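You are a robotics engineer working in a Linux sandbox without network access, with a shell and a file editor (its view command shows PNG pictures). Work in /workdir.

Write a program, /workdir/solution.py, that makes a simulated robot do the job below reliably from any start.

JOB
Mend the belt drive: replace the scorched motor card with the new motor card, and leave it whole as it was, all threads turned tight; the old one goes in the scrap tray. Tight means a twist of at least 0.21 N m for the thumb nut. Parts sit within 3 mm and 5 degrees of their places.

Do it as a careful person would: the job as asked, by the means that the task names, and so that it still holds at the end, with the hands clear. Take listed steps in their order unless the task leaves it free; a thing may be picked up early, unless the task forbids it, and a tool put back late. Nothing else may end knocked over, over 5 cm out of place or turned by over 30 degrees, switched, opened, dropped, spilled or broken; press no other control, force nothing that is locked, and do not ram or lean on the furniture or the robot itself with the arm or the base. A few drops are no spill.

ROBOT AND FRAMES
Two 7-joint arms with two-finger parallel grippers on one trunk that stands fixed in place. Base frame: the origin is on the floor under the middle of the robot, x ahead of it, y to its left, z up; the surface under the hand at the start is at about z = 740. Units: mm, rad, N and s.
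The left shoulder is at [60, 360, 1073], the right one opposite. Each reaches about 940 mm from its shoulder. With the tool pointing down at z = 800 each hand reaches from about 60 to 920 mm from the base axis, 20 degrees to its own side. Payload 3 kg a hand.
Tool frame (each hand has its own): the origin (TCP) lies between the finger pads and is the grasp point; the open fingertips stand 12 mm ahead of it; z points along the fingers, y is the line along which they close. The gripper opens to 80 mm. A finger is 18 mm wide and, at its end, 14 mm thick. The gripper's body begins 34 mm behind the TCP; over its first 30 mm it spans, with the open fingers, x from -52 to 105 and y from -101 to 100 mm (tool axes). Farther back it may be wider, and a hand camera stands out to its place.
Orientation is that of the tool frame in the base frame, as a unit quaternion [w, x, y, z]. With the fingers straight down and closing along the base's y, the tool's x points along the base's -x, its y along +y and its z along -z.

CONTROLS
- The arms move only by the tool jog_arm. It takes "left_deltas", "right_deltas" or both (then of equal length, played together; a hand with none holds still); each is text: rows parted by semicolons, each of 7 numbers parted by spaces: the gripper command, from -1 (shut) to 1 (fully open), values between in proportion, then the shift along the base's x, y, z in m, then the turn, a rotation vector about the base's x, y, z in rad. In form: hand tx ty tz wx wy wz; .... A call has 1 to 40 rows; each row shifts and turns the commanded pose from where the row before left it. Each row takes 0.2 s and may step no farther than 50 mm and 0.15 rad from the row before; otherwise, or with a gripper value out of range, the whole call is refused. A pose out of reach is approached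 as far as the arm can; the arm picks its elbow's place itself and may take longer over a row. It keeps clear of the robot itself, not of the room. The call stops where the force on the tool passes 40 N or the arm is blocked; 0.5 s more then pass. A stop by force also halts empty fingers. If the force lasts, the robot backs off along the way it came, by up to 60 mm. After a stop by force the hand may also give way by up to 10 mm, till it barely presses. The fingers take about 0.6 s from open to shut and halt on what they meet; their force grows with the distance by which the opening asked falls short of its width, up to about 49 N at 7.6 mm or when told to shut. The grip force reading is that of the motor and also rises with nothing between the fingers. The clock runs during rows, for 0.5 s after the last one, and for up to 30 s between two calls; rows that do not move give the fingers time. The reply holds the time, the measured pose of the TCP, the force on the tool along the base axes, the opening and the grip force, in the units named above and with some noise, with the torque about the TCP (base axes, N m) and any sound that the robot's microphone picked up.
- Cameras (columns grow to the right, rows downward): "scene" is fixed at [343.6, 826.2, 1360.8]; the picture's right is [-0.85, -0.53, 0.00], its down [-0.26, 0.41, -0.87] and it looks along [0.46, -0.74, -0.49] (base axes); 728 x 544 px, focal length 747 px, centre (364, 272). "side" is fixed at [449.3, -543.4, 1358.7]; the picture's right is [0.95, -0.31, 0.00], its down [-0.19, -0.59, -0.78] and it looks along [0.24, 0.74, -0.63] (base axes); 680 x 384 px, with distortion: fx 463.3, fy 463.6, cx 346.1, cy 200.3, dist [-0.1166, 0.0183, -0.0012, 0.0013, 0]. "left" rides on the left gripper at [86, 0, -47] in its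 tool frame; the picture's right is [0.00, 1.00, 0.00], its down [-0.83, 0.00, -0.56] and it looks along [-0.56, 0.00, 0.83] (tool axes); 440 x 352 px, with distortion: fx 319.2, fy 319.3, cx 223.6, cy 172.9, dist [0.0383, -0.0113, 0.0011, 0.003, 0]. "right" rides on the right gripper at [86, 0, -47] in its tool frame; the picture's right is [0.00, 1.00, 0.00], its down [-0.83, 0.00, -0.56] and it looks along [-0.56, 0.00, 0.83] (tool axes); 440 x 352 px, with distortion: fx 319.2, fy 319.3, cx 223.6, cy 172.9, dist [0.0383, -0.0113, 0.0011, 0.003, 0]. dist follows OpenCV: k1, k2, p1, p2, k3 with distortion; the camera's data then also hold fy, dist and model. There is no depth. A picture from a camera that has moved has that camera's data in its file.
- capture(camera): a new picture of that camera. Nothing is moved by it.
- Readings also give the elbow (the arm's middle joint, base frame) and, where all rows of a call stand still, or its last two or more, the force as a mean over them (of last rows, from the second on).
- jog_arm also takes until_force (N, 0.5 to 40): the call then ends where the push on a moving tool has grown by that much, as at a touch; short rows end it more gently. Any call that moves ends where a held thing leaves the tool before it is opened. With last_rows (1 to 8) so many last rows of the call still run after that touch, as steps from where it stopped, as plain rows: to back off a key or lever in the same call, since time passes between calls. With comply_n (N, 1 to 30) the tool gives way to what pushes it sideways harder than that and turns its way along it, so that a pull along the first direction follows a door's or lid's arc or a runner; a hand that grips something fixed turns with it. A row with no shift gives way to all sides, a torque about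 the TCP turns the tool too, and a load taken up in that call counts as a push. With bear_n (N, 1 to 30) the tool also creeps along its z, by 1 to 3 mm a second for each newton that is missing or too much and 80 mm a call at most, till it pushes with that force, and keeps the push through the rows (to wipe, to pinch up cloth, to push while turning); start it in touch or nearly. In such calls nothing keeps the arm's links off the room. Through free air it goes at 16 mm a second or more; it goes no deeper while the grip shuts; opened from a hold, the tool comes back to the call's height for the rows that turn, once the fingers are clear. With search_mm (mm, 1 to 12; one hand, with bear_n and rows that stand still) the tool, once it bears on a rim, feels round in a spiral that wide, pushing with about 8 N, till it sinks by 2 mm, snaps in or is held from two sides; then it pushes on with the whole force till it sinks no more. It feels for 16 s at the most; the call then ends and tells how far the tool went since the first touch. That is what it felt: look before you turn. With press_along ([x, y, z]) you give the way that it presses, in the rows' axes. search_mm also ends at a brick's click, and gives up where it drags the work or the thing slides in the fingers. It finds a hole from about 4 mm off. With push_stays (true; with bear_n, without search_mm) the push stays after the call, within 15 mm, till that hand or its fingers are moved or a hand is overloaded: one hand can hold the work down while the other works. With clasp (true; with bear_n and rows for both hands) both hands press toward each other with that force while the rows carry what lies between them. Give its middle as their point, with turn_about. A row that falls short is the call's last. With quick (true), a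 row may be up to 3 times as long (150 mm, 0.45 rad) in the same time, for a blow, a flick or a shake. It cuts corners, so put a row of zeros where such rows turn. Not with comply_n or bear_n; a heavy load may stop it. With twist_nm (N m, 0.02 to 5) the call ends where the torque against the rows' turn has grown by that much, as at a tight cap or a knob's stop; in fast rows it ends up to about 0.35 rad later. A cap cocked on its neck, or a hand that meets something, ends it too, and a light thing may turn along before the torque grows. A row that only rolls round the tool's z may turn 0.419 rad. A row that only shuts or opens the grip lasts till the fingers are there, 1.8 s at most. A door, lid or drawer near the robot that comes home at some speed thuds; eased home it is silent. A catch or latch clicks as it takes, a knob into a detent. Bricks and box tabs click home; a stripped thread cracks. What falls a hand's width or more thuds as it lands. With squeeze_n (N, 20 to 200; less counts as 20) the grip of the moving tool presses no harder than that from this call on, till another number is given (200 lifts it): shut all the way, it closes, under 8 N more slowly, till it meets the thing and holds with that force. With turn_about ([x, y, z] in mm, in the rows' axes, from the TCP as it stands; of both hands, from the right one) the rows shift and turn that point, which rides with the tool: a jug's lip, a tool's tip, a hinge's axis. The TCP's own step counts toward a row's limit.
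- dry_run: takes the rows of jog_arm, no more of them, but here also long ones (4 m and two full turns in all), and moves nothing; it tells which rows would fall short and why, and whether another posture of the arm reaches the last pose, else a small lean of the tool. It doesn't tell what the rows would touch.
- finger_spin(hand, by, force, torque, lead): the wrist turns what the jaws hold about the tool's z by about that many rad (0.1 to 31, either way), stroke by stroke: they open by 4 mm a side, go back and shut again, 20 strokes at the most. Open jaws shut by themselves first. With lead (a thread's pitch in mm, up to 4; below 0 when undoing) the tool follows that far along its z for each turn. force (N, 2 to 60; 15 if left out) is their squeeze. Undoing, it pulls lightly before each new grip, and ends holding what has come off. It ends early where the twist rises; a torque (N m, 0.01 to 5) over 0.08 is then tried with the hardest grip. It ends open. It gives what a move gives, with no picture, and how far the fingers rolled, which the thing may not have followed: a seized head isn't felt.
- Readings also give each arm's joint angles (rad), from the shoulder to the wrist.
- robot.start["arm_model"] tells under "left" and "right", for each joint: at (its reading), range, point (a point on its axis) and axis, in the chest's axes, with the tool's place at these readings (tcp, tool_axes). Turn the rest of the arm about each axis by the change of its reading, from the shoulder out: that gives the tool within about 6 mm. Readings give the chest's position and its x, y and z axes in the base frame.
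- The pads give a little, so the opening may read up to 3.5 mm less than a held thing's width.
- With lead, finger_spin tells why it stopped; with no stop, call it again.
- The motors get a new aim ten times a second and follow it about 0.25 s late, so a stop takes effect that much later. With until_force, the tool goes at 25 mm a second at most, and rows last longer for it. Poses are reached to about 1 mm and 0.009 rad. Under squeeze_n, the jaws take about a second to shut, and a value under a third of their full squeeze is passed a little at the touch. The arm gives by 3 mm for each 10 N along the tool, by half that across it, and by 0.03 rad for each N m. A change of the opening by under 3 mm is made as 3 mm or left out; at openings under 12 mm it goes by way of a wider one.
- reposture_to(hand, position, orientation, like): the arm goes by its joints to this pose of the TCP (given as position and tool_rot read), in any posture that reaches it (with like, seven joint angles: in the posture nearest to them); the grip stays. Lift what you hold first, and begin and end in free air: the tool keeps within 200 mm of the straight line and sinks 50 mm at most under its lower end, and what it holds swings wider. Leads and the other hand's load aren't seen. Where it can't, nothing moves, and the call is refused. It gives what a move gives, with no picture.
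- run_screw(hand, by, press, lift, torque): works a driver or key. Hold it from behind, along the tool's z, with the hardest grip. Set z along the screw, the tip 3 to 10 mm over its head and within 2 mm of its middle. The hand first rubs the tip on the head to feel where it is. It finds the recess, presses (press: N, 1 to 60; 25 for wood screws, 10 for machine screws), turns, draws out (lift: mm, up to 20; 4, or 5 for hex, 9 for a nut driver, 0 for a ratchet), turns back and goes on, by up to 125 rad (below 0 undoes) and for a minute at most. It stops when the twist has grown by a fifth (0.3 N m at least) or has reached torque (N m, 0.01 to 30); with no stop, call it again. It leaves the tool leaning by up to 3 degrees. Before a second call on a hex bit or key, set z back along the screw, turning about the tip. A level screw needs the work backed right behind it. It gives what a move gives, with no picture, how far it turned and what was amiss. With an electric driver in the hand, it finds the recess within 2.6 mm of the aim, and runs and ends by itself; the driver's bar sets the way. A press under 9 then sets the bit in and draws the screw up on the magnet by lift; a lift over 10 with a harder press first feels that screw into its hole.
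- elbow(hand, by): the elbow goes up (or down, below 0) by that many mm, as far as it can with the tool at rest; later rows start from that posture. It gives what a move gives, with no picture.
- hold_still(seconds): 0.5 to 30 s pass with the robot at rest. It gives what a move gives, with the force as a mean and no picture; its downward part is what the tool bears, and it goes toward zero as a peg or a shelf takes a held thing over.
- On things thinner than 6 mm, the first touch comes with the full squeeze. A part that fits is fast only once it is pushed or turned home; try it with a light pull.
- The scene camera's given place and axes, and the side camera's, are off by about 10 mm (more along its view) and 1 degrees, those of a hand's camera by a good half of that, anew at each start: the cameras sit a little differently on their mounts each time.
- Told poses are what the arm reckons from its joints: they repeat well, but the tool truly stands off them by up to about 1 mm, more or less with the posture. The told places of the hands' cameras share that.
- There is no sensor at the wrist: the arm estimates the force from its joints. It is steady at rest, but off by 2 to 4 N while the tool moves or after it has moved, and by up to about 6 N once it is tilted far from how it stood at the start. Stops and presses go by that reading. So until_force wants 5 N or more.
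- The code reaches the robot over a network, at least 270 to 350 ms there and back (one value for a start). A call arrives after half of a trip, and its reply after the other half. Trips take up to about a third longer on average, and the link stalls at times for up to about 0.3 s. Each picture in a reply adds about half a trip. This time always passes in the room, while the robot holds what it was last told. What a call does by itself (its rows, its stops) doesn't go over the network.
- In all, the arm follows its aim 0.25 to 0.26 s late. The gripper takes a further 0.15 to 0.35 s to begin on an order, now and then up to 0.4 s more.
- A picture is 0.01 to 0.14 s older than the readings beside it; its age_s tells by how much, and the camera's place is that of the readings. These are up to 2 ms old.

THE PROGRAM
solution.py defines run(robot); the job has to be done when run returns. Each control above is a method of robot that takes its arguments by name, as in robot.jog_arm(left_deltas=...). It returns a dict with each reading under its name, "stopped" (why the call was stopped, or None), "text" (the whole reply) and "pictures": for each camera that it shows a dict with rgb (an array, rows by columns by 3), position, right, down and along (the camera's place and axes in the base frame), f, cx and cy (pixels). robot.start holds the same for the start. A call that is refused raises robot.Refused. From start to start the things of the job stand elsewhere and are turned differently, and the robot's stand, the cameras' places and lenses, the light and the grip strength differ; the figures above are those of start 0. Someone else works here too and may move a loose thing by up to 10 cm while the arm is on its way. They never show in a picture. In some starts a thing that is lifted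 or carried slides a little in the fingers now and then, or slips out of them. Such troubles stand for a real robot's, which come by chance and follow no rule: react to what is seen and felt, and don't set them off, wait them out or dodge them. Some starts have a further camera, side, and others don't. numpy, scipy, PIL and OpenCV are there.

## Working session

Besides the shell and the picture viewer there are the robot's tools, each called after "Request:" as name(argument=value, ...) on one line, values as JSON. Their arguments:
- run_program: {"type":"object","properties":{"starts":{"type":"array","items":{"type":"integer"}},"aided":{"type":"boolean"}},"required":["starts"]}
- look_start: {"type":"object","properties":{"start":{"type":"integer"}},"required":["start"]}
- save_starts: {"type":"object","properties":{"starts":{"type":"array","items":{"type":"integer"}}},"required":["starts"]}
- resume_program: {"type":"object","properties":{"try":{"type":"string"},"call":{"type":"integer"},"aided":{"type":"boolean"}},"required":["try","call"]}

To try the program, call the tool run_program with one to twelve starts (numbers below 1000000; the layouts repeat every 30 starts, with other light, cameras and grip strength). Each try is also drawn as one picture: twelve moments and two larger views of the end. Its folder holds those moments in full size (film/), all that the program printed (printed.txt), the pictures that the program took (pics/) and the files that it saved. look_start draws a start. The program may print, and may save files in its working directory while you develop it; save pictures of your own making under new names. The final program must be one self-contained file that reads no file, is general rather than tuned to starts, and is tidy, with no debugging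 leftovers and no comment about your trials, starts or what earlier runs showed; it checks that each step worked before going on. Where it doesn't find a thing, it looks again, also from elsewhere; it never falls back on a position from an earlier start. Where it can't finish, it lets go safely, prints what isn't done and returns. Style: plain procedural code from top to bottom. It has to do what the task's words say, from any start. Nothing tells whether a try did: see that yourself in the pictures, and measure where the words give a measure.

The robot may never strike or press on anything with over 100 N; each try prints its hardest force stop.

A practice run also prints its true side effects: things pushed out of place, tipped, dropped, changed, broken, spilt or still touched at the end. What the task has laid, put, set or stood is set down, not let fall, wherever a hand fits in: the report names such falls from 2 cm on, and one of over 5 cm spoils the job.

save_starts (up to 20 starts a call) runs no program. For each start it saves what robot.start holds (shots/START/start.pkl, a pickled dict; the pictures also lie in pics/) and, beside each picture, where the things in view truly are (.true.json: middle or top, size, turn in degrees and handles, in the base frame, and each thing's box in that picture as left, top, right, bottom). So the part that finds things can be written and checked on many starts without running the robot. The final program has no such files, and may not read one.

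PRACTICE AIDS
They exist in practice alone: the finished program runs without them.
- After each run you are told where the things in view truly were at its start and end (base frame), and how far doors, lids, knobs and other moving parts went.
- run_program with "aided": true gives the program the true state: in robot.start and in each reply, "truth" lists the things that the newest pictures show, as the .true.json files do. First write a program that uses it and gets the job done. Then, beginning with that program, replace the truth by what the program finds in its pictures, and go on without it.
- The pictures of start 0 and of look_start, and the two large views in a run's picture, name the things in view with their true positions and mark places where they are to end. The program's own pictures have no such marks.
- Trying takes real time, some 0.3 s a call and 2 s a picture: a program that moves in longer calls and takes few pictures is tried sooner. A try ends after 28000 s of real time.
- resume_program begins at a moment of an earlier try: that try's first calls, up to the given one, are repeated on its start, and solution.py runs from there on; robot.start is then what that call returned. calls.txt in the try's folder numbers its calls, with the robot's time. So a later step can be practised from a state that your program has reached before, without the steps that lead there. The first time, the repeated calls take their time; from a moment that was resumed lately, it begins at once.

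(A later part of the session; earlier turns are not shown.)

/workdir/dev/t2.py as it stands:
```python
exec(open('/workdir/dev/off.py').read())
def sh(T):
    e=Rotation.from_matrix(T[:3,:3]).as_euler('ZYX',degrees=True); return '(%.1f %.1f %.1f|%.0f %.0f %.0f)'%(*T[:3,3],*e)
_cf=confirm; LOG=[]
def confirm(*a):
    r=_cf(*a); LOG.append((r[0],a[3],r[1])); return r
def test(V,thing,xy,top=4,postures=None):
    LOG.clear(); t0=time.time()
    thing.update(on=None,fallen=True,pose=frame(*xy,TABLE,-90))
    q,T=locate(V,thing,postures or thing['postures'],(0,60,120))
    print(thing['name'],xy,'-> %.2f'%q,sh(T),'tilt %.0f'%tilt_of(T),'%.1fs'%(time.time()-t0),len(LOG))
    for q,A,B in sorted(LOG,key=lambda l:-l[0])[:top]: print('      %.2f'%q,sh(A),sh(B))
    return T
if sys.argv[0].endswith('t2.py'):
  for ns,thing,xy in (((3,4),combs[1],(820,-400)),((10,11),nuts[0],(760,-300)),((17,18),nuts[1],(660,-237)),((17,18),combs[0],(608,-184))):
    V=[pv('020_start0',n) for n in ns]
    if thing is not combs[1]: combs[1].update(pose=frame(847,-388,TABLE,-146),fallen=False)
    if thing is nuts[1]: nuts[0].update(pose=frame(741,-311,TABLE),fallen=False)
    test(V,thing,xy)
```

```bash
cd /workdir && cat src/f_handle.py src/g_rescue.py
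```

```text
# ---------------------------------------------------------------- finding things

SURE = 0.45
SURVEY = [('right', fingers_down(470, -200, 1150)), ('left', fingers_down(470, 520, 1150)),
          ('left', fingers_down(680, 330, 1130, 0, 15)), ('left', fingers_down(470, 150, 1150))]
SECOND_SURVEY = [('left', fingers_down(620, 0, 1150, 0, 10)), ('left', fingers_down(640, 560, 1130, -20, 10)),
                 ('right', fingers_down(640, -120, 1130, 20, 10)), ('right', fingers_down(560, -420, 1130, 0, 5))]


def middle_of(thing):
    return centre_of(thing['shape'], whereabouts(thing))


def recognise(view, thing):
    """Looks for the thing close to where it is believed to be, and notes its exact pose."""
    T, quality = search(view, thing['shape'], [thing['pose']], 10)
    if quality > SURE:
        thing['pose'] = T
    return quality > SURE


def seek(views, thing):
    """Looks for the thing anywhere in the pictures. Labels are taken to face the robot."""
    size = np.ptp(thing['shape']['corners'], axis=0)
    heading = -90 if thing['pose'] is None else yaw_of(thing['pose'])
    twins = [whereabouts(t) for t in THINGS if t is not thing and t['name'] == thing['name']]
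    best, best_quality = None, SURE - 0.05
    for view in views:
        patches = blobs(view, thing['colours'], TABLE + size[2] / 2, 0.08 * size[0] * size[1], 3 * size @ size)
        places = [(point, 40) for point in patches[:5]] + ([] if thing['pose'] is None else [(thing['pose'][:3, 3], 110)])
        for point, radius in places:
            guesses = [frame(*point[:2], TABLE, heading + a) for a in range(0, thing['period'], 15)]
            T, quality = search(view, thing['shape'], guesses, radius)
            if quality > best_quality and all(np.linalg.norm((T - S)[:2, 3]) > 15 for S in twins):
                best, best_quality = T, quality
    if best is not None:
        thing['pose'] = frame(*best[:3, 3], heading + wrap(yaw_of(best) - heading, thing['period']))
    return best is not None


def find(hand, thing):
    """Looks for a thing that is not where it should be: first round there, then all over the bench."""
    nearby = [] if thing['pose'] is None else [(hand, viewpoint(hand, middle_of(thing), 340, a)) for a in (0, 60, -60)]
    for eye, T in nearby + SECOND_SURVEY + SURVEY:
        if seek([view_from(eye, T)], thing):
            return
    raise Setback(f"the {thing['name']} is not to be seen")


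def inspect(hand, thing, station):
    """Measures the thing from the tool frame that station() gives, following it if it has moved."""
    for _ in range(4):
        before = thing['pose']
        view = view_from(hand, station())
        if not recognise(view, thing):
            find(hand, thing)
        elif gap(before, thing['pose'])[0] < 14:
            return view
    raise Setback(f"the {thing['name']} cannot be made out")


def look_over(hand, thing, distance=270):
    return inspect(hand, thing, lambda: viewpoint(hand, middle_of(thing), distance))


def calibrate_camera(hand):
    """Finds the camera's true seat on the hand from three or more views of the closed drive."""
    shape, views, poses = drive['shape'], [], []
    for turn in (0, 70, -70, -35, 35, -100):
        view = view_from(hand, viewpoint(hand, middle_of(drive), 240, turn * SIDE[hand]))
        guesses = [search(view, shape, [moved(drive['pose'], z=z)], 30)[0] for z in (-12, 0, 12)]
        T, quality = max((fit_free([view], shape, T) for T in guesses), key=lambda fitted: fitted[1])
        if quality > 0.7:
            views, poses = views + [view], poses + [T]
        if len(views) >= 3:
            T, quality = calibrate(views, shape, poses)
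            if quality > 0.8:
                drive['pose'], calibrated[hand] = at_height(T, TABLE), True
                return
            mount_error[hand] = np.eye(4)
    find(hand, drive)
    raise Setback(f'the {hand} camera could not be calibrated')


# ---------------------------------------------------------------- picking and placing

OFFSETS = [(0, 0), (0, 0)] + [r * np.array([np.cos(a), np.sin(a)]) for r in (1.2, 2.4)
                              for a in np.radians([0, 180, 90, 270, 45, 225, 135, 315])]


def hover(hand, T):
    return at_height(T, max(T[2, 3] + 90, clear_height(hand, T) if T[2, 3] > TABLE + 60 else 0))


def descend(hand, thing, goal, opening):
    """From above, brings the open fingers round the thing."""
    go(hand, moved(goal, z=60), opening=opening)
    settle(hand, moved(goal, z=22))
    if not sink(hand, goal[2, 3], 3):
        thing['barred'].append(goal)
        raise Setback(f"the fingers did not get round the {thing['name']}")
    if not (thing['on'] or thing['glossy']) and likeness(photograph(hand), thing['shape'], thing['pose'])[0] < 0.1:
        raise Setback(f"the {thing['name']} is no longer between the fingers")


def reach_for(hand, thing, grip):
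    """Measures the thing from close above and brings the open fingers round it. Returns its pose."""
    if thing['on'] or thing is drive:
        view = inspect(hand, thing['on'] or thing, lambda: hover(hand, whereabouts(thing) @ grip))
    else:
        view = view_from(hand, hover(hand, thing['pose'] @ grip))
        if not recognise(view, thing):
            raise Setback(f"the {thing['name']} is no longer in its place")
    T = whereabouts(thing)
    if thing['on']:
        closer, quality = fit_resting([view], thing['shape'], T, (2, 1.5, 1))
        T = frame(*closer[:3, 3], yaw_of(T)) if quality > 0.6 and gap(T, closer)[0] < 3 else T
    descend(hand, thing, T @ grip, thing['opening'])
    return T


def grasp(hand, thing, grip, T, width):
    """Shuts the fingers on the thing that stands at T."""
    opening = jaws[hand]
    if abs(set_jaws(hand, 0, squeeze_n=thing['squeeze']) - width) > 3:
        set_jaws(hand, opening)
        raise Setback(f"the fingers missed the {thing['name']}")
    off = inv(pose_of(hand)) @ T @ grip
    slide = np.array([off[0, 3], 0, off[2, 3], 0, turn_between(np.eye(4), off)[1], 0])
    held[hand] = dict(thing=thing, grip=grip, width=width, slide=slide, grasp=nudge(slide) @ inv(grip))
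    thing['pose'] = T


def measure_grasp(hand):
    """Sees whether the load has slid in the fingers."""
    hold = held[hand]
    thing, slide = hold['thing'], hold['slide']
    if thing['fallen']:
        return
    view = photograph(hand, mask_load=False)

    def place(view, x):
        return inv(MOUNT @ mount_error[hand]) @ nudge(x) @ inv(hold['grip'])

    if thing['shape']['solids'] is CARD:
        match = match_card_ends(view, place(view, np.zeros(6)))
        if match:
            slide = solve([view], [match], place, slide, np.array([1, 0.01, 10, 0.01, 1, 0.01]))
    else:
        doubt, best = (0.2, 0.2, 5, 0.2, 0.2, 0.2) if thing['glossy'] else (4, 0.8, 4, 0.5, 4, 1), SURE - 0.05
        down = np.r_[-pose_of(hand)[2, :3], 0, 0, 0]
        for sunk, reaches in [(0, (2, 1.5, 1))] + [(sunk, (5, 4, 3, 2, 1)) for sunk in (0, 6, 12)]:
            x, quality = fit([view], thing['shape'], place, doubt, reaches, hold['slide'] + sunk * down)
            if quality > best + 0.05:
                slide, best = x, quality
    if np.abs(slide - hold['slide']).max() > thing['blur']:
        hold.update(slide=slide, grasp=nudge(slide) @ inv(hold['grip']))


def lift(hand, guided):
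    """Lifts the load clear, feeling its way over the first stretch."""
    thing = held[hand]['thing']
    carrier = thing['on']
    rest_on(thing, None)
    if feel(hand, guided, 22):
        rest_on(thing, carrier)
        let_go(hand)
        raise Setback(f"the {thing['name']} does not come away")
    go(hand, at_height(pose_of(hand), clear_height(hand, pose_of(hand))), pace=20)


def pick(hand, thing, grip):
    grasp(hand, thing, grip, reach_for(hand, thing, grip), thing['width'])
    lift(hand, thing['entry'] if thing['on'] else 10)
    measure_grasp(hand)


def lower(hand, target, carrier):
    """Lowers the load onto the target. In the drive it feels round for its way in where it is caught too high."""
    hold = held[hand]
    thing, goal = hold['thing'], target @ inv(hold['grasp'])
    entry, rests = (thing['entry'], thing['rests']) if carrier else (25, 0)
    travel(hand, at_height(goal, clear_height(hand, goal)))
    for offset in OFFSETS:
        measure_grasp(hand)
        goal = target @ frame(*offset) @ inv(hold['grasp'])
        settle(hand, moved(goal, z=entry), 0.45 if carrier else 3)
        down = sink(hand, goal[2, 3] + rests - 2, 4.5)
        if carrier is None:
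            thing['fallen'] |= not down
            return
        if down and not link['reading']['stopped']:
            feel(hand, -5, pace=0.8)
        if down and pose_of(hand)[2, 3] > goal[2, 3] + rests - 5:
            return
        go(hand, moved(goal, z=entry), pace=10)
        if down:
            break
    raise Setback(f"the {thing['name']} does not come to rest in its place")


def put(hand, target, carrier=None):
    lower(hand, target, carrier)
    rest_on(held[hand]['thing'], carrier)
    let_go(hand)


def let_go(hand):
    """Opens the fingers where they are and lifts them clear."""
    set_jaws(hand, max(held[hand]['thing']['opening'], held[hand]['width'] + 5), squeeze_n=200)
    hand_over(hand)
    go(hand, moved(pose_of(hand), z=40), pace=15)


# ---------------------------------------------------------------- parts that have been moved or have fallen

FOUND = 0.53
LEANS = (0, 15, -15, 30, -23, 42)
TILTS = rolled(22, -22, 45, -45) + [frame(pitch=angle) for angle in (22, -22, 45, -45)]


def overlaps_twin(thing, T):
    """Whether the part, at T, would lie inside another one of its colours."""
    for twin in CASING + [old_card, new_card]:
        if twin is not thing and twin['colours'] == thing['colours'] and not twin['fallen']:
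            point = apply(inv(whereabouts(twin)), centre_of(thing['shape'], T))
            if any((s['normals'] @ point < s['offsets'] + 4).all() for s in twin['shape']['solids']):
                return True
    return False


def confirm(views, view, shape, T):
    """Tests a pose found in one view against the others, on the bench and along the line of sight: (quality, pose)."""
    def alike(T):
        return np.array([max(likeness(v, shape, T)[0], 0) for v in views])

    ray = camera(view)[:3, 3] - centre_of(shape, T)
    raised = max((moved(T, *ray * rise / ray[2]) for rise in range(-36, 37, 6)), key=lambda S: alike(S).sum())
    seeing = [v for v, score in zip(views, alike(raised)) if score > 0.2]
    if len(seeing) < min(2, len(views)):
        return 0.0, T
    fits = [(*fit_free(seeing, shape, raised, (10, 10, 10, 15, 15, 15)), 0.0)]
    if lowest(shape, T) < TABLE + 1 and lowest(shape, raised) < TABLE + 13:
        fits.append((*fit_resting(seeing, shape, T), 0.06))
    return max(((np.sqrt(edges * np.sort(alike(S))[-len(seeing):].mean()) + bonus, S) for S, edges, bonus in fits
                if lowest(shape, S) > TABLE - 2.5), key=lambda scored: scored[0], default=(0.0, T))


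def locate(views, thing, postures, levels):
    """Looks for the part in these postures and near these heights over the bench: (quality, pose)."""
    shape, found = thing['all_round'], [(0.0, thing['pose'])]
    size = np.sort(np.ptp(shape['corners'], axis=0))
    for view, level in product(views, levels):
        patches = blobs(view, thing['colours'], TABLE + level + size[0] / 2, 0.3 * size[0] * size[1], 2 * size @ size)
        places = [(point, 30) for point in patches[:5]] + [(middle_of(thing), 110)] * (len(views) > 1)
        for (point, radius), posture in product(places, postures):
            yaws = range(0, 180 if 1 < tilt_of(posture) < 179 else thing['period'], 15)
            guesses = [laid_at(shape, frame(yaw=yaw) @ posture, *point[:2], TABLE + level) for yaw in yaws]
            T, quality = search(view, shape, guesses, radius, keep=1)
            if quality > 0.3:
                quality, T = confirm(views, view, shape, T)
                found.append((quality + 0.04 * (tilt_of(T) > 60), T))  # a part on its side shows more to bear out
        found = [(quality, T) for quality, T in found if not quality or not overlaps_twin(thing, T)]
        if max(quality for quality, _ in found) > 0.85:
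            break
    return max(found, key=lambda scored: scored[0])


def nearer_hand(thing):
    """The hand that is nearer to the thing; one that is out already is let off a little."""
    return min(SIDE, key=lambda hand: np.linalg.norm(middle_of(thing) - shoulder(hand))
               - 150 * (gap(pose_of(hand), idle_pose(hand))[0] > 30))


def look_round(thing):
    """Looks for the part from three sides round where it was last. Notes how it lies, and if it is in its seat."""
    hand = nearer_hand(thing)
    views = [view_from(hand, viewpoint(hand, middle_of(thing), 320, turn * SIDE[hand])) for turn in (0, 70, -70)]
    quality, T = locate(views, thing, thing['postures'], (0, 60, 120))
    if quality < 0.7:
        quality, T = max((quality, T), locate(views, thing, TILTS, (0, 60, 120)), key=lambda scored: scored[0])
    if quality < FOUND:
        return False
    turn = yaw_of(thing['pose']) - yaw_of(T)
    thing.update(pose=T @ frame(yaw=turn - wrap(turn, thing['period'])), fallen=False)
    for carrier in [drive, holder] if thing is new_card else [drive]:
        off = inv(whereabouts(dict(thing, on=carrier))) @ thing['pose']
        if np.hypot(*off[:2, 3]) < 3 and abs(off[2, 3] - thing['rests'] / 2) < 3 + thing['rests'] / 2 and tilt_of(off) < 5:
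            if abs(wrap(yaw_of(off), thing['period'])) < 8:
                rest_on(thing, carrier)
    return True


def find_part(thing):
    """Makes sure of where a loose part is, if need be by searching the whole bench."""
    hand = nearer_hand(thing)
    if not thing['fallen'] and recognise(view_from(hand, viewpoint(hand, middle_of(thing), 270)), thing):
        return
    if look_round(thing):
        return
    for eye, station in SECOND_SURVEY + SURVEY:
        quality, T = locate([view_from(eye, station)], thing, thing['postures'], [0])
        if quality > FOUND:
            thing['pose'] = frame(*centre_of(thing['shape'], T)[:2], TABLE, yaw_of(thing['pose']))
            if look_round(thing):
                return
    raise Setback(f"the {thing['name']} is not to be seen")


def surroundings(thing):
    """The heights round the part: as they are, for the fingers, and widened, for the hand."""
    heights = relief(standing(*on_bench(thing)))
    return heights, grown(heights, 8)


def fingers_caught(T, opening, heights):
    """How many points of the open fingers would meet something on their way down to T."""
    pair = [box(0, side * (opening / 2 + 7), 18, 14, -30, 12, DARK) for side in (-1, 1)]
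    points = apply(T, lattice(pair, 6))
    return (points[:, 2] - TABLE < heights[cells(points)]).sum()


def untried(thing, T):
    return all(gap(T, barred)[0] > 8 or gap(T, barred)[1] > 20 for barred in thing['barred'])


def plan_grip(thing, T, room):
    """A hand and a grip that suit the part as it stands at T and also suit its seat, or None."""
    if tilt_of(T) > 2 or T[2, 3] > TABLE + 2 or 'parking' not in thing:
        return None
    for hand, grip in [thing['parking'][:2], *product(thing['hands'], grips(thing))]:
        if (spare_reach(hand, drive['pose'] @ thing['seat'] @ grip) > 5 and hand_fits(hand, T @ grip, room[1], 8)
                and not fingers_caught(T @ grip, thing['opening'], room[0]) and untried(thing, T @ grip)):
            return hand, grip
    return None


def pinches(thing, T, room):
    """Ways to take the part, lying at T, by a handle: hand, grip, width and the turn about its own axis in use."""
    found, floor = [], lowest(thing['all_round'], T) + 2
    for yaw, (point, axis, width), sign in product(range(0, 360, thing['period']), thing['handles'], (1, -1)):
        S = T @ frame(yaw=yaw)
        point, across = apply(S, point), sign * S[:3, :3] @ axis
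        if abs(across[2]) > 0.6:
            continue
        heading, roll = np.degrees([np.arctan2(-across[0], across[1]), np.arcsin(across[2])])
        for lean in LEANS:
            P = frame(yaw=heading, roll=roll) @ fingers_down(pitch=lean)
            P = moved(P, *point[:2], max(point[2] - 8, floor) - apply(P, fingers(width)['corners'])[:, 2].min())
            hands = [hand for hand in SIDE if spare_reach(hand, P) > 8]
            if hands and hand_clear(P, room[1]) and untried(thing, P):
                cost = fingers_caught(P, width + 10, room[0]) + abs(lean) / 50 + abs(roll) / 20 + gap(P, T)[0] / 100
                found += [(cost, hand, inv(T) @ P, width, yaw) for hand in hands]
    return [pinch[1:] for pinch in sorted(found, key=lambda pinch: pinch[0])]


def vacancies(thing, room, roomy=False):
    """Free spots on the bench: the part's own place and those near it, or else the ones with most room round them."""
    reserved = [(t['shape']['solids'], t['parking'][2]) for t in CASING
                if t['on'] and t is not thing and new_card['on'] is not drive]
    free = (grown(~bare, 12) == 0) & (grown(relief(standing(*on_bench(thing)) + reserved), 12) == 0)
    own, places = thing['parking'][2] if 'parking' in thing else thing['pose'], GRID[::6, ::6].reshape(-1, 3)
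    cost = np.linalg.norm(places - own[:3, 3], axis=1)
    if roomy:
        space = cv2.distanceTransform((room[0] == 0).astype(np.uint8), cv2.DIST_L2, 3) * CELL
        cost = 0.1 * cost + np.abs(places[:, 0] - 620) / 2 - np.minimum(space[cells(places)], 170)
    length, width, height = np.ptp(thing['shape']['corners'], axis=0)
    floor = [box(0, 0, length + 16, max(width, height) + 16, 0, 1, OTHER)]
    spots = list(islice(free_poses(floor, places[np.argsort(cost)], free, range(-180, 180, 45)), 0, 1800, 3))
    own_is_free = 'parking' in thing and not room[0][footprint(thing['shape']['solids'], own)].any()
    return [own] + spots if own_is_free and not roomy else spots


def layings(hand, shape, grip, T, spots, room, drop=0):
    """The spots on which the hand can lay down its load, held as in T, each with the pose that goes with it."""
    if hand_clear(laid_at(shape, T, 0, 0, TABLE + drop) @ grip, np.zeros(bare.shape)):
        for spot in spots:
            target = laid_at(shape, spot @ T, *spot[:2, 3], spot[2, 3] + drop)
            if hand_fits(hand, target @ grip, room[1], 12):
                yield spot, target


def rescues(thing, T, posture, spots, room):
    """Ways to bring the part from T into the posture: hand, grip, width, where it is let go and where it then lies.

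    Where the hand cannot lean far enough, a low part is let go a little short of its posture and tips into it.
    """
    shape, choices = thing['all_round'], pinches(thing, T, room)
    low = np.ptp(apply(posture, shape['corners'])[:, 2]) < 30
    for short, drop in [(0, 0)] + [(10, 0), (18, 0), (12, 9), (20, 9)] * int(low):
        for hand, grip, width, yaw in choices:
            S = posture @ frame(yaw=-yaw) if tilt_of(posture) else posture
            lean = attitude(hand, S @ grip)[0]
            angle = np.linalg.norm(lean)
            if short <= angle < 66 + short and abs((S @ grip)[2, 1]) < 0.3:
                ways = layings(hand, shape, grip, turned(S, -lean * short / max(angle, 1)), spots, room, drop)
                for spot, target in islice(ways, 30):
                    yield hand, grip, width, target, laid_at(shape, spot @ S, *spot[:3, 3])


def last_moves(thing, T, spots, room):
    """Moves from T that stand the part ready on the bench, or bring the scorched card into the tray."""
    if thing is old_card:
        return rescues(thing, T, thing['postures'][1], [tray['pose'] @ frame(z=4, yaw=a) for a in (0, 180)], room)
    return (way for way in rescues(thing, T, frame(), spots, room) if plan_grip(thing, way[-1], room))


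def first_move(thing, T, spots, room, more):
    """A move from T after which so many more, by way of other postures, end with one of the last moves."""
    if not more:
        return next(last_moves(thing, T, spots, room), None)
    steady = thing['postures'][1:] if thing['shape']['solids'] is CARD else thing['postures']
    ways = (way for posture in steady for way in islice(rescues(thing, T, posture, spots, room), 8))
    return next((way for way in ways if first_move(thing, way[-1], spots, room, more - 1)), None)


def plan_rescue(thing, room):
    spots = vacancies(thing, room, roomy=tilt_of(thing['pose']) > 50)
    return next(filter(None, (first_move(thing, thing['pose'], spots, room, more) for more in range(3))), None)


def rescue(thing, hand, grip, width, target):
    """Takes the part where it lies, by this grip, and lets it go at the target."""
    travel(hand, hover(hand, thing['pose'] @ grip))
    descend(hand, thing, thing['pose'] @ grip, min(width + 12, 80))
    thing['fallen'] = True
    grasp(hand, thing, grip, thing['pose'], width)
    lift(hand, 20 if thing['pose'][2, 3] < TABLE + 30 else 60)
    put(hand, target)


def make_ready(thing):
    """Sees to it that a loose part is where the job can go on with it, and notes the hand and grip for it there."""
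    if thing['on'] and thing['fallen']:
        look_over(nearer_hand(drive), drive)
        thing['pose'] = whereabouts(thing)
        rest_on(thing, None)
    for _ in range(6):
        if thing['on'] is None:
            find_part(thing)
        if thing['on']:
            return
        room = surroundings(thing)
        choice = plan_grip(thing, thing['pose'], room)
        if choice:
            thing['parking'] = *choice, thing['parking'][2]
            return
        way = plan_rescue(thing, room)
        if way is None:
            break
        rescue(thing, *way[:4])
    thing.update(fallen=True, barred=[])
    raise Setback(f"the {thing['name']} cannot be taken where it lies")


def put_down(hand):
    """Sets the load down on its own place on the bench, or else on the nearest free one."""
    thing, grasp = held[hand]['thing'], held[hand]['grasp']
    room, T = surroundings(thing), pose_of(hand) @ grasp if thing['fallen'] else frame()
    for _, target in layings(hand, thing['all_round'], inv(grasp), T, vacancies(thing, room), room):
        if thing['fallen'] or plan_grip(thing, target, room):
            return put(hand, target)
    raise Setback(f"there is no room to put the {thing['name']} down")
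```

```bash
cd /workdir && cat src/h_job.py
```

```text
# ---------------------------------------------------------------- the steps of the job

STROKE = 298.0
WRIST_MIDDLE = -45.0
LEAD = 1 / 360
ATTEMPTS = 8


def survey():
    views = [view_from(hand, T) for hand, T in SURVEY]
    for thing in (drive, holder, tray):
        if not seek(views, thing):
            find('left', thing)
    hand = 'left' if spare_reach('left', drive['pose'] @ drive['grip']) > 5 else 'right'
    calibrate_camera(hand)
    for thing in (holder, tray):
        seek(views, thing)
    for view in views:
        chart(view, (drive, holder, tray))


def set_drive_down(hand):
    feel(hand, -32, 22, pace=2)
    let_go(hand)


def carry_drive(end):
    """Carries the closed drive by its handle, just above the bench."""
    def spare(choice):
        return min(spare_reach(choice[0], T @ choice[1]) for T in (drive['pose'], end))

    if gap(drive['pose'], end)[0] < 15 and gap(drive['pose'], end)[1] < 5:
        return
    hand, grip = max(product(SIDE, grips(drive)), key=lambda choice: min(spare(choice), 10))
    if not calibrated[hand]:
        calibrate_camera(hand)
    start = reach_for(hand, drive, grip)
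    drive.setdefault('home', start)
    stations = plan_carry(start, end, standing(holder, tray))
    if stations is None:
        raise Setback('there is no free way for the drive')
    grasp(hand, drive, grip, start, drive['width'])
    rest_height = pose_of(hand)[2, 3]
    for _ in range(4):
        if pose_of(hand)[2, 3] < rest_height + 5:
            go(hand, at_height(pose_of(hand), rest_height + 11), pace=3, slack=20)
    for T in stations:
        go(hand, at_height(T @ grip, rest_height + 8), pace=10, slack=15)
    set_drive_down(hand)
    look_over(hand, drive, 240)
    if gap(drive['pose'], end)[0] > 15:
        raise Setback('the drive is not where it was to stand')


def return_drive():
    if 'home' in drive:
        carry_drive(drive['home'])


def fetch_holder():
    """Draws the holder nearer by the new card's tab until the card can be taken from above."""
    look_over('left', holder)
    for _ in range(8):
        start, pinch = holder['pose'], pinch_on_tab()
        target = plan_fetch(grown(relief(standing(*on_bench(holder))), 10))
        if target is start:
            return
        if target is None:
            break
        longest = 110 if pinch[1, 3] > -3 else 35  # a pinch at the tab's edge lets the holder rock
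        target, goal = between(start, target, min(1, longest / gap(start, target)[0])), start @ pinch
        travel('left', moved(goal, z=30), 54)
        settle('left', moved(goal, z=20))
        feel('left', goal[2, 3] - pose_of('left')[2, 3])
        if 28 < set_jaws('left', 0, squeeze_n=200) < 35:
            go('left', target @ pinch, pace=6)
            holder['pose'] = target
        set_jaws('left', 54)
        go('left', moved(pose_of('left'), z=30), pace=10)
        look_over('left', holder)
        holder['drawn'] = holder.get('drawn', 0) + (holder['pose'] - start)[:2, 3]
    raise Setback('the new card is out of reach')


def return_holder():
    """Pushes the empty holder back by as much as it was drawn."""
    if 'drawn' not in holder:
        return
    look_over('left', holder)
    home = holder.setdefault('home', moved(holder['pose'], *-holder['drawn']))
    for _ in range(3):
        start, end = plan_push(home, grown(relief(standing(drive, tray)), 10))
        if start is None or gap(holder['pose'], home)[0] < 20:
            break
        travel('left', moved(start, z=25), 80)
        if feel('left', start[2, 3] - 4 - pose_of('left')[2, 3], pace=2):
            go('left', moved(pose_of('left'), z=3))
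        send('left', route('left', [at_height(end, pose_of('left')[2, 3])], 5), until_force=15)
        holder['pose'] = moved(holder['pose'], *(pose_of('left') - start)[:2, 3]) @ frame(y=-16)
        go('left', moved(pose_of('left'), *(start - end)[:2, 3] * 0.1, 30), pace=10)
        look_over('left', holder)
    if gap(holder['pose'], home)[0] > 45:
        raise Setback('the card holder is not back in its place')


def allot_parking():
    chart(view_from(*SURVEY[-1]), (drive, holder, tray))
    laying = plan_scrapping(drive['pose'])[2]
    plans = laying is not None and plan_parking(drive['pose'], holder['pose'], laying, (32, 16, 10, 6))
    if not plans:
        raise Setback('there is no room on the bench for the parts')
    for thing, plan in zip(PARKING_ORDER, plans):
        thing['parking'] = plan


def wind_back(hand, nut, to_angle):
    """Opens the fingers round the nut and rolls the wrist to that angle."""
    here, opening = pose_of(hand), nut['opening']
    if send(hand, [(opening, here)] + roll_steps(here, opening, to_angle - wrist_angle(hand))):
        raise Setback('the fingers caught on the nut')


def stroke(hand, nut, height, angle, squeeze, most=23.0, **options):
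    """Centres open fingers on the nut at that height over its seat, shuts them and turns. Tells if it was stopped."""
    start, steps = pose_of(hand), []
    if jaws[hand]:
        middle = moved(whereabouts(nut) @ nut['grip'], z=np.clip(height, 0, nut['rests']))[:3, 3]
        off = middle - start[:3, 3]
        start = fingers_down(*start[:3, 3] + off * (np.abs(off) > 0.8), attitude(hand, start)[1])
        steps = [(jaws[hand], start)]
    stopped = send(hand, steps + [(0, start)] + roll_steps(start, 0, angle, most), squeeze_n=squeeze, **options)
    if abs(reading(hand, 'width') - nut['width']) > 3:
        nut['fallen'] = True
        raise Setback('the fingers lost the nut')
    return bool(stopped)


def undo_nut(hand, nut, grip):
    """Turns the nut until a light pull takes it off its stud."""
    reach_for(hand, nut, grip)
    for count in range(14):
        wind_back(hand, nut, WRIST_MIDDLE - STROKE / 2)
        stroke(hand, nut, count * STROKE * LEAD, STROKE, 200)
        if count < 7:
            continue
        before = pose_of(hand)
        held[hand] = dict(thing=nut, grip=grip, width=nut['width'], slide=np.zeros(6), grasp=inv(grip))
        rest_on(nut, None)
        if not feel(hand, 12, 8) and pose_of(hand)[2, 3] > before[2, 3] + 8:
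            return
        held[hand] = None
        rest_on(nut, drive)
        go(hand, before)
    raise Setback('the thumb nut does not come off')


def twist_tight(hand, nut):
    """Turns the nut in the hardest grip until it resists, and tells whether it then bore a twist that is tight."""
    wind_back(hand, nut, WRIST_MIDDLE + 30)
    for _ in range(2):
        if not stroke(hand, nut, 0, -60, 200, most=3, twist_nm=0.25):
            return False
        stroke(hand, nut, 0, -7, 200, most=2)
        loaded = reading(hand, 'torque')[2]
        set_jaws(hand, nut['opening'])
        if abs(loaded - reading(hand, 'torque')[2]) > 0.26:
            return True
    return False


def tighten_nut(hand, nut):
    """Runs the nut down in a grip too light to harm the thread, then turns it tight."""
    height = nut['rests']
    for _ in range(16):
        wind_back(hand, nut, WRIST_MIDDLE + STROKE / 2)
        before = wrist_angle(hand)
        stopped = stroke(hand, nut, height, -STROKE, 20, twist_nm=0.6)
        height -= (before - wrist_angle(hand)) * LEAD
        if (stopped or height < 0.4) and twist_tight(hand, nut):
            return
    raise Setback('the thumb nut does not come tight')


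def park(thing):
    """Takes the part off the drive, or from wherever it has got to, and sets it down on the bench."""
    make_ready(thing)
    hand, grip, _ = thing['parking']
    (undo_nut if thing['on'] is drive and thing['name'] == 'thumb nut' else pick)(hand, thing, grip)
    put_down(hand)
    if thing['fallen']:
        raise Setback(f"the {thing['name']} did not come down flat on the bench")


def check_seated(hand, thing, grip):
    view = inspect(hand, drive, lambda: hover(hand, whereabouts(thing) @ grip))
    doubt = (0.5, 0.5, 4, 0.5, 0.5, 0.5) if thing['glossy'] else (3, 3, 3, 2, 2, 2)
    T, quality = fit_free([view], thing['shape'], whereabouts(thing), doubt, (3, 2, 1.5, 1))
    if quality < SURE or gap(T, whereabouts(thing))[0] > 4:
        thing['fallen'] = True
        make_ready(thing)
        if thing['on'] is not drive:
            raise Setback(f"the {thing['name']} did not sit in its place")


def fetch(hand, thing, grip):
    """Measures the part's seat with an empty hand, then picks the part up. Returns the seat."""
    inspect(hand, drive, lambda: hover(hand, drive['pose'] @ thing['seat'] @ grip))
    pick(hand, thing, grip)
    return drive['pose'] @ thing['seat']


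def refit(thing):
    make_ready(thing)
    hand, grip, _ = thing['parking']
    if thing['on'] is None:
        put(hand, fetch(hand, thing, grip), drive)
    check_seated(hand, thing, grip)


def refit_nut(nut):
    make_ready(nut)
    hand, grip, _ = nut['parking']
    if nut['on'] is None:
        lower(hand, fetch(hand, nut, grip), drive)
        rest_on(hand_over(hand), drive)
        stroke(hand, nut, nut['rests'], WRIST_MIDDLE - STROKE / 2 - wrist_angle(hand), 200)
    else:
        reach_for(hand, nut, grip)
    tighten_nut(hand, nut)
    go(hand, moved(pose_of(hand), z=40), pace=15)
    check_seated(hand, nut, grip)


def lay_in_tray(hand):
    """Leans the card into the tray and lets it sink onto the floor on the opening fingers."""
    look_over(hand, tray, 320)
    measure_grasp(hand)
    T = plan_laying(hand, held[hand]['grasp'], grown(relief(standing(*on_bench(tray))), 10))[0]
    if T is None:
        raise Setback('the scrap tray is out of reach')
    travel(hand, moved(T, z=30))
    feel(hand, T[2, 3] - 2 - pose_of(hand)[2, 3])
    if pose_of(hand)[2, 3] > T[2, 3] + 14:
        raise Setback('the scorched card does not reach the floor of the tray')
    here = pose_of(hand)
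    hand_over(hand)['fallen'] = True
    send(hand, [(opening, here) for opening in range(16, 81, 8)])
    go(hand, here @ frame(z=-30), pace=5)


def scrap_old_card():
    if old_card['on'] is None and not any(held.values()):
        find_part(old_card)
        way = old_card['on'] is None and plan_rescue(old_card, surroundings(old_card))
        if way:
            rescue(old_card, *way[:4])
    if old_card['on'] is drive:
        hand, grip = plan_scrapping(drive['pose'])[:2]
        pick(hand, old_card, grip)
    for hand in SIDE:
        if held[hand]:
            lay_in_tray(hand)
    view = look_over(nearer_hand(tray), tray)
    uv = pixels(view, apply(inv(camera(view)) @ tray['pose'], lattice([box(0, 0, 170, 100, 7, 7, RED)], 5)))
    column, row = np.round(uv[open_to_view(view, uv)]).astype(int).T
    if np.mean(view['colours'][row, column] != RED) < 0.2:
        raise Setback('the scorched card is not in the tray')


def fit_new_card():
    """Lowers the new card onto its connector and presses it home with the shut fingertips."""
    if held['left']:
        look_over('left', drive)
        put('left', drive['pose'] @ new_card['seat'], drive)
    make_ready(new_card)
    if new_card['on'] is holder:
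        look_over('left', holder)
        if not card_within_reach(holder['pose'], surroundings(holder)[0], 0):
            fetch_holder()
        ends = whereabouts(new_card), drive['pose'] @ new_card['seat']
        grip = max(grips(new_card), key=lambda g: min(spare_reach('left', T @ g) for T in ends))
        put('left', fetch('left', new_card, grip), drive)
    home = whereabouts(new_card) @ fingers_down(z=84.4)
    travel('left', moved(home, z=20), 0)
    for force in (25, 32, 38):
        feel('left', home[2, 3] - 16 - pose_of('left')[2, 3], force, pace=1.2)
        if 'snap' in link['reading']['text'] or pose_of('left')[2, 3] < home[2, 3] + 1:
            go('left', moved(home, z=40), pace=15)
            return check_seated('left', new_card, new_card['grip'])
        go('left', moved(home, z=10), pace=15)
    go('left', moved(home, z=40), pace=15)
    pick('left', new_card, new_card['grip'])
    raise Setback('the new card does not go home')


def set_up():
    carry_drive(plan_work_spot())
    for hand in SIDE:
        if not calibrated[hand]:
            calibrate_camera(hand)


def recover():
    """After a setback, lifts both hands clear and puts down what they hold. A card is kept for another try."""
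    for hand in SIDE:
        thing = held[hand] and held[hand]['thing']
        if thing is drive:
            set_drive_down(hand)
        elif not thing and jaws[hand] == 0:
            set_jaws(hand, min(reading(hand, 'width') + 10, 80), squeeze_n=200)
        here = pose_of(hand)
        if here[2, 3] < clear_height(hand, here) - 5:
            feel(hand, clear_height(hand, here) - here[2, 3], 25)
        if abs(wrist_angle(hand) - WRIST_MIDDLE) > 130:
            send(hand, roll_steps(pose_of(hand), jaws[hand], 60 * np.sign(WRIST_MIDDLE - wrist_angle(hand))))
        if held[hand] and (thing['fallen'] or thing['shape']['solids'] is not CARD):
            put_down(hand)


def persist(step, *arguments):
    """Runs a step, and again after each setback. Tells whether it was done."""
    for attempt in range(ATTEMPTS):
        try:
            if attempt:
                recover()
            step(*arguments)
            return True
        except (Setback, link['robot'].Refused) as trouble:
            print(f'Setback: {trouble}.')
    return False


def withdraw():
    """Puts down whatever is still held and brings both hands clear of the work."""
    old_card['fallen'] = new_card['fallen'] = True
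    recover()
    for hand in SIDE:
        travel(hand, idle_pose(hand))


def run(robot):
    link.update(robot=robot, reading=robot.start)
    steps = [('find the drive, the new card and the tray', survey),
             ('bring the drive within reach', set_up),
             ('bring the new card within reach', fetch_holder),
             ('find room for the parts', allot_parking)]
    steps += [(f"take off the {t['name']}", park, t) for t in CASING]
    steps += [('put the scorched card in the tray', scrap_old_card), ('fit the new card', fit_new_card)]
    steps += [(f"refit the {t['name']}", refit_nut if t['name'] == 'thumb nut' else refit, t) for t in CASING[::-1]]
    tidying = [('put the card holder back', return_holder), ('put the drive back', return_drive)]
    while steps and persist(*steps[0][1:]):
        steps.pop(0)
    undone = steps + tidying if steps else [step for step in tidying if not persist(step[1])]
    persist(withdraw)
    if undone:
        print('Not done: ' + '; '.join(step[0] for step in undone) + '.')
```

```bash
cd /workdir && cat /tmp/ed.py; cat dev/t4.py; cat dev/t6.py; cat dev/off.py; cat dev/wrap.py
```

```text
def sub(path, old, new):
    s = open(path).read()
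    assert s.count(old) == 1, (path, old, s.count(old))
    open(path, 'w').write(s.replace(old, new))
def between(path, a, b, new):
    s = open(path).read()
    i = s.index(a); j = s.index(b, i) if b else len(s)
    open(path, 'w').write(s[:i] + new + s[j:])
exec(open('/workdir/dev/t2.py').read())
rng=np.random.default_rng(int(sys.argv[2]) if len(sys.argv)>2 else 0)
run=sys.argv[1]
def tl(h,P): l,y=attitude(h,P); return 'lean %.0f(%s) hd %.0f z %.0f'%(np.linalg.norm(l),'up' if P[2,0]>0 else 'low',y,P[2,3])
for thing,k,post in [(nuts[0],18,frame(roll=180)),(nuts[1],18,frame(roll=90)),(combs[0],13,frame(roll=180)),(combs[1],13,frame(pitch=90)),(air_filter,16,frame(roll=90)),(old_card,11,frame(roll=86)),(new_card,12,frame(roll=-86))]:
    st(run,k); rest_on(thing,None); thing['barred']=[]
    room=surroundings(thing); free=(grown(~bare,12)==0)&(grown(room[0],4)==0)
    for _ in range(500):
        xy=drive['pose'][:2,3]+rng.uniform([-60,-450],[150,300]); T=laid_at(thing['all_round'],frame(yaw=rng.uniform(0,360))@post,*xy,TABLE)
        if free[footprint(thing['shape']['solids'],T)].all(): break
    thing['pose']=T; print(thing['name'],sh(T),'rel drive',apply(inv(drive['pose']),T[:3,3]).round())
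    for i in range(4):
        t0=time.time()
        if plan_grip(thing,thing['pose'],room): print('    grip ok'); break
        way=plan_rescue(thing,room)
        if not way: print('    NO PLAN %.1fs'%(time.time()-t0),len(pinches(thing,thing['pose'],room))); break
        h,g,w,tg,fin=way
        print('    ',h,w,'pick',tl(h,thing['pose']@g),'| lay',tl(h,tg@g),sh(tg),'-> %s %.1fs'%(sh(fin),time.time()-t0))
        thing['pose']=fin
        if thing is old_card or (thing is new_card and tilt_of(fin)<10): break
exec(open('/workdir/dev/off.py').read())
run='017_start37'
st(run,1); home=holder['pose']; dh=drive['pose']; st(run,3); rest_on(new_card,drive)
print(home[:2,3],yaw_of(home),holder['pose'][:2,3],drive['pose'][:2,3],dh[:2,3])
_a=above; worst=[]
def above(p,h):
    d=p[:,2]-TABLE-h[cells(p)]
    if len(p)==len(FOREARM): i=d.argmin(); worst.append((round(d[i]),tuple(FOREARM[i]),p[i].round()))
    return True if len(p)==len(FOREARM) else _a(p,h)
a,b=plan_push(home,grown(relief(standing(drive,tray)),10))
print('push %.0f lean %s'%(gap(a,b)[0]-16,attitude('left',a)[0].round()),a[:3,3]); worst.clear()
for T in (a,b): hand_fits('left',T,grown(relief(standing(drive,tray)),10))
print(worst)
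exec(open('/workdir/dev/s4.py').read())
_w=open('/workdir/dev/wrap.py').read(); exec(_w[_w.index('def _apply_state'):_w.index('def _restore')])
def st(run,k): _apply_state(pickle.load(open(f'/workdir/runs/{run}/state{k:02d}.pkl','rb')))
def pv(run,n,mask=True):
    p=pickle.load(open(f'/workdir/runs/{run}/p{n:03d}.pkl','rb')); _apply_state(p['state'])
    v=make_view(p['hand'],p['pic'],p['opening'],held[p['hand']] if mask else None); v['p']=p['pic']; v['rec']=p; return v


# ---- development wrapper (not part of the final program)
import pickle as _pk, time as _time, sys as _sys, traceback as _tb
np.set_printoptions(precision=2, suppress=True, linewidth=220)
_L = dict(n=0, t0=_time.time(), file=None, truth=[], calls=0, goal={}, t=0)
def _log(*a):
    if _L['file'] is None: _L['file'] = open('log.txt', 'w')
    print(*a, file=_L['file'], flush=True)
def _show(T):
    if T is None: return 'None'
    e = Rotation.from_matrix(T[:3, :3]).as_euler('ZYX', degrees=True)
    return '(%.1f %.1f %.1f|%.1f %.1f %.1f)' % (*T[:3, 3], *e)
def _who(k=2):
    f = _sys._getframe(k); out = []
    while f and len(out) < 5:
        if not f.f_code.co_name.startswith(('_', '<')) and f.f_code.co_name not in ('send', 'run', 'call', 'photograph', 'persist', 'view_from') and f.f_globals is globals(): out.append(f.f_code.co_name)
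        f = f.f_back
    return '<'.join(out[:3])
def _state():
    return dict(things=[dict({k: v for k, v in t.items() if k in ('pose', 'home', 'parking', 'name', 'drawn', 'fallen', 'barred')}, on=t['on'] and t['on']['name']) for t in THINGS],
                mount=dict(mount_error), calibrated=dict(calibrated), jaws=dict(jaws),
                held={h: v and dict(v, thing=[t is v['thing'] for t in THINGS].index(True)) for h, v in held.items()})
class _Robot:
    def __init__(s, r): s.r = r; s.start = r.start; s.Refused = r.Refused
    def __getattr__(s, name):
        def call(**kw):
            try: r = getattr(s.r, name)(**kw)
            except s.Refused as e: _log('REFUSED', name, e, _who()); raise
            _L['calls'] += 1
            if name == 'capture':
                _L['n'] += 1; h = kw['camera']
                _pk.dump(dict(pic=r['pictures'][h], hand=h, truth=r.get('truth'), who=_who(), opening=link['reading'].get(h + '_width'), state=_state()), open('p%03d.pkl' % _L['n'], 'wb'))
                _L['truth'] = r.get('truth') or []
                _log('#%d PIC %d %s' % (_L['calls'], _L['n'], h), _who())
            elif 'time_s' in r:
                h = kw.get('hand') or ('left' if 'left_deltas' in kw else 'right')
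                ex = [l[:150].replace('the force on the tool changed by as much as was asked', 'FORCE').replace("; the commanded pose now lies on the row's line", '') for l in r['text'].split('\n') if not l.startswith(('left_', 'right_', 'time_s', 'chest', 'stops so')) and 'joints allow' not in l]
                link['reading'] = r; _L['t'] = r['time_s']
                P = pose_of(h); lean, yaw = attitude(h, P); G = _L['goal'].get(h, P)
                _log('#%d %.0f/%.0f %s %s' % (_L['calls'], r['time_s'], _time.time() - _L['t0'], h[0], _who()), r[h + '_position'], 'y%.0f l%.0f' % (yaw, np.linalg.norm(lean)),
                     'e %.1f %.1f %.1f|%.1f %.1f %.1f' % (*(P - G)[:3, 3], *turn_between(G, P)), 'F %.0f %.0f %.0f' % tuple(r[h + '_ft_force']), 'Tz', r[h + '_torque'][2], 'w', r[h + '_width'], r[h + '_finger_force'],
                     'j%.0f %.0f %.0f %.0f' % tuple(np.degrees(r[h + '_joint angles'])[[0, 1, 2, 6]]), ex or '')
            return r
        return call
def _truth(*names):
    for t in _L['truth']:
        if not names or any(n in t['name'] for n in names): _log('     TRUE', t['name'], t.get('centre', t.get('top')), t.get('yaw'), t.get('tilt'), t.get('foot_top_z'))
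def _spy(name, after=None, before=None):
    f = globals()[name]
    def _g(*a, **k):
        if before: before(*a, **k)
        r = f(*a, **k)
        if after: after(r, *a, **k)
        return r
    _g.__name__ = name
    globals()[name] = _g
_TN = {'drive': 'chassis', 'card holder': 'holder', 'scrap tray': 'scrap', 'scorched card': 'scorched', 'new card': 'motor card', 'air filter': 'filter', 'fan plate': 'plate', 'card comb': 'comb', 'thumb nut': 'nut', 'cover': 'cover'}
def _setgoal(hand, steps, **k): _L['goal'][hand] = steps[-1][1]
_spy('send', before=_setgoal)
def _fit_after(r, *a, **k): _L['fit'] = r; _L.setdefault('fits', []).append(r)
_spy('fit', _fit_after)
def _like_after(r, *a, **k): _L['like'] = r
_spy('likeness', _like_after)
def _rec(r, view, thing):
    _log('   recognise', thing['name'], r, _show(thing['pose']), 'edge %.2f like %.2f share %.2f' % (_L['fit'][1], *_L['like'])); _truth(_TN[thing['name']])
_spy('recognise', _rec)
_spy('seek', lambda r, v, t: _log('   seek', t['name'], r, _show(t['pose'])))
def _mg(r, hand):
    _log('   grasp', held[hand]['thing']['name'], held[hand]['slide'], ['%.2f' % f[1] for f in _L['fits'][-4:]], _show(pose_of(hand) @ held[hand]['grasp'])); _truth(_TN[held[hand]['thing']['name']])
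_spy('measure_grasp', _mg)
_spy('grasp', lambda r, h, t, g, T, w: _log('   took', t['name'], _show(T), held[h]['slide']))
_spy('calibrate', lambda r, v, *a: _log('   calibrate', _show(mount_error[v[0]['hand']]), _show(r[0]), '%.2f' % r[1]))
def _cs(r, h, t, g): _log('   seated', t['name'], r, _L['fit'][0], '%.2f' % _L['fit'][1]); _truth(_TN[t['name']])
_spy('check_seated', _cs)
_spy('locate', lambda r, v, t, p, l: (_log('   locate', t['name'], len(v), len(p), '%.2f' % r[0], _show(r[1])), _truth(_TN[t['name']])))
_spy('descend', lambda r, h, t, g, o: t['on'] is None and _log('   close-up', t['name'], '%.2f %.2f' % _L['like']))
_spy('plan_rescue', lambda r, t, room: _log('   rescue', t['name'], r and (r[0], 'pinch', _show(t['pose'] @ r[1]), r[2], 'target', _show(r[3]), 'tool', _show(r[3] @ r[1]))))
_spy('plan_work_spot', lambda r: _log('   work spot', _show(r)))
def _step(step, *a):
    _L['step'] = _L.get('step', -1) + 1
    _log('==== STEP %d %s %s t=%.0f call=%d' % (_L['step'], step.__name__, a[0]['name'] if a and isinstance(a[0], dict) else '', _L['t'], _L['calls']))
    _pk.dump(dict(_state(), bare=bare, strange=strange, call=_L['calls']), open('state%02d.pkl' % _L['step'], 'wb'))
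_spy('persist', before=_step)
_print = print
def print(*a, **k):
    _print(*a, **k)
    if 'file' not in k: _log('!!!!', *a)
_run = run
def run(robot):
    try: _run(_Robot(robot))
    except Exception: _log(_tb.format_exc()); raise
    finally: _print('sim %.0f real %.0f calls %d pics %d' % (_L['t'], _time.time() - _L['t0'], _L['calls'], _L['n']))
def _apply_state(S):
    byname = {t['name']: t for t in THINGS}
    for t, d in zip(THINGS, S['things']):
        t.update({k: v for k, v in d.items() if k != 'on'}); t['on'] = d['on'] and byname[d['on']]
    rest_on(cover, cover['on']); mount_error.update(S['mount']); calibrated.update(S['calibrated']); jaws.update(S['jaws'])
    for h, v in S['held'].items(): held[h] = v and dict(dict(width=THINGS[v['thing']]['width']), **dict(v, thing=THINGS[v['thing']]))
    if 'bare' in S: bare[:], strange[:] = S['bare'], S['strange']
def _restore(robot, path):
    link.update(robot=robot, reading=robot.start); S = _pk.load(open('/workdir/runs/' + path, 'rb')); _apply_state(S); _L['calls'] = S.get('call', 0)
```

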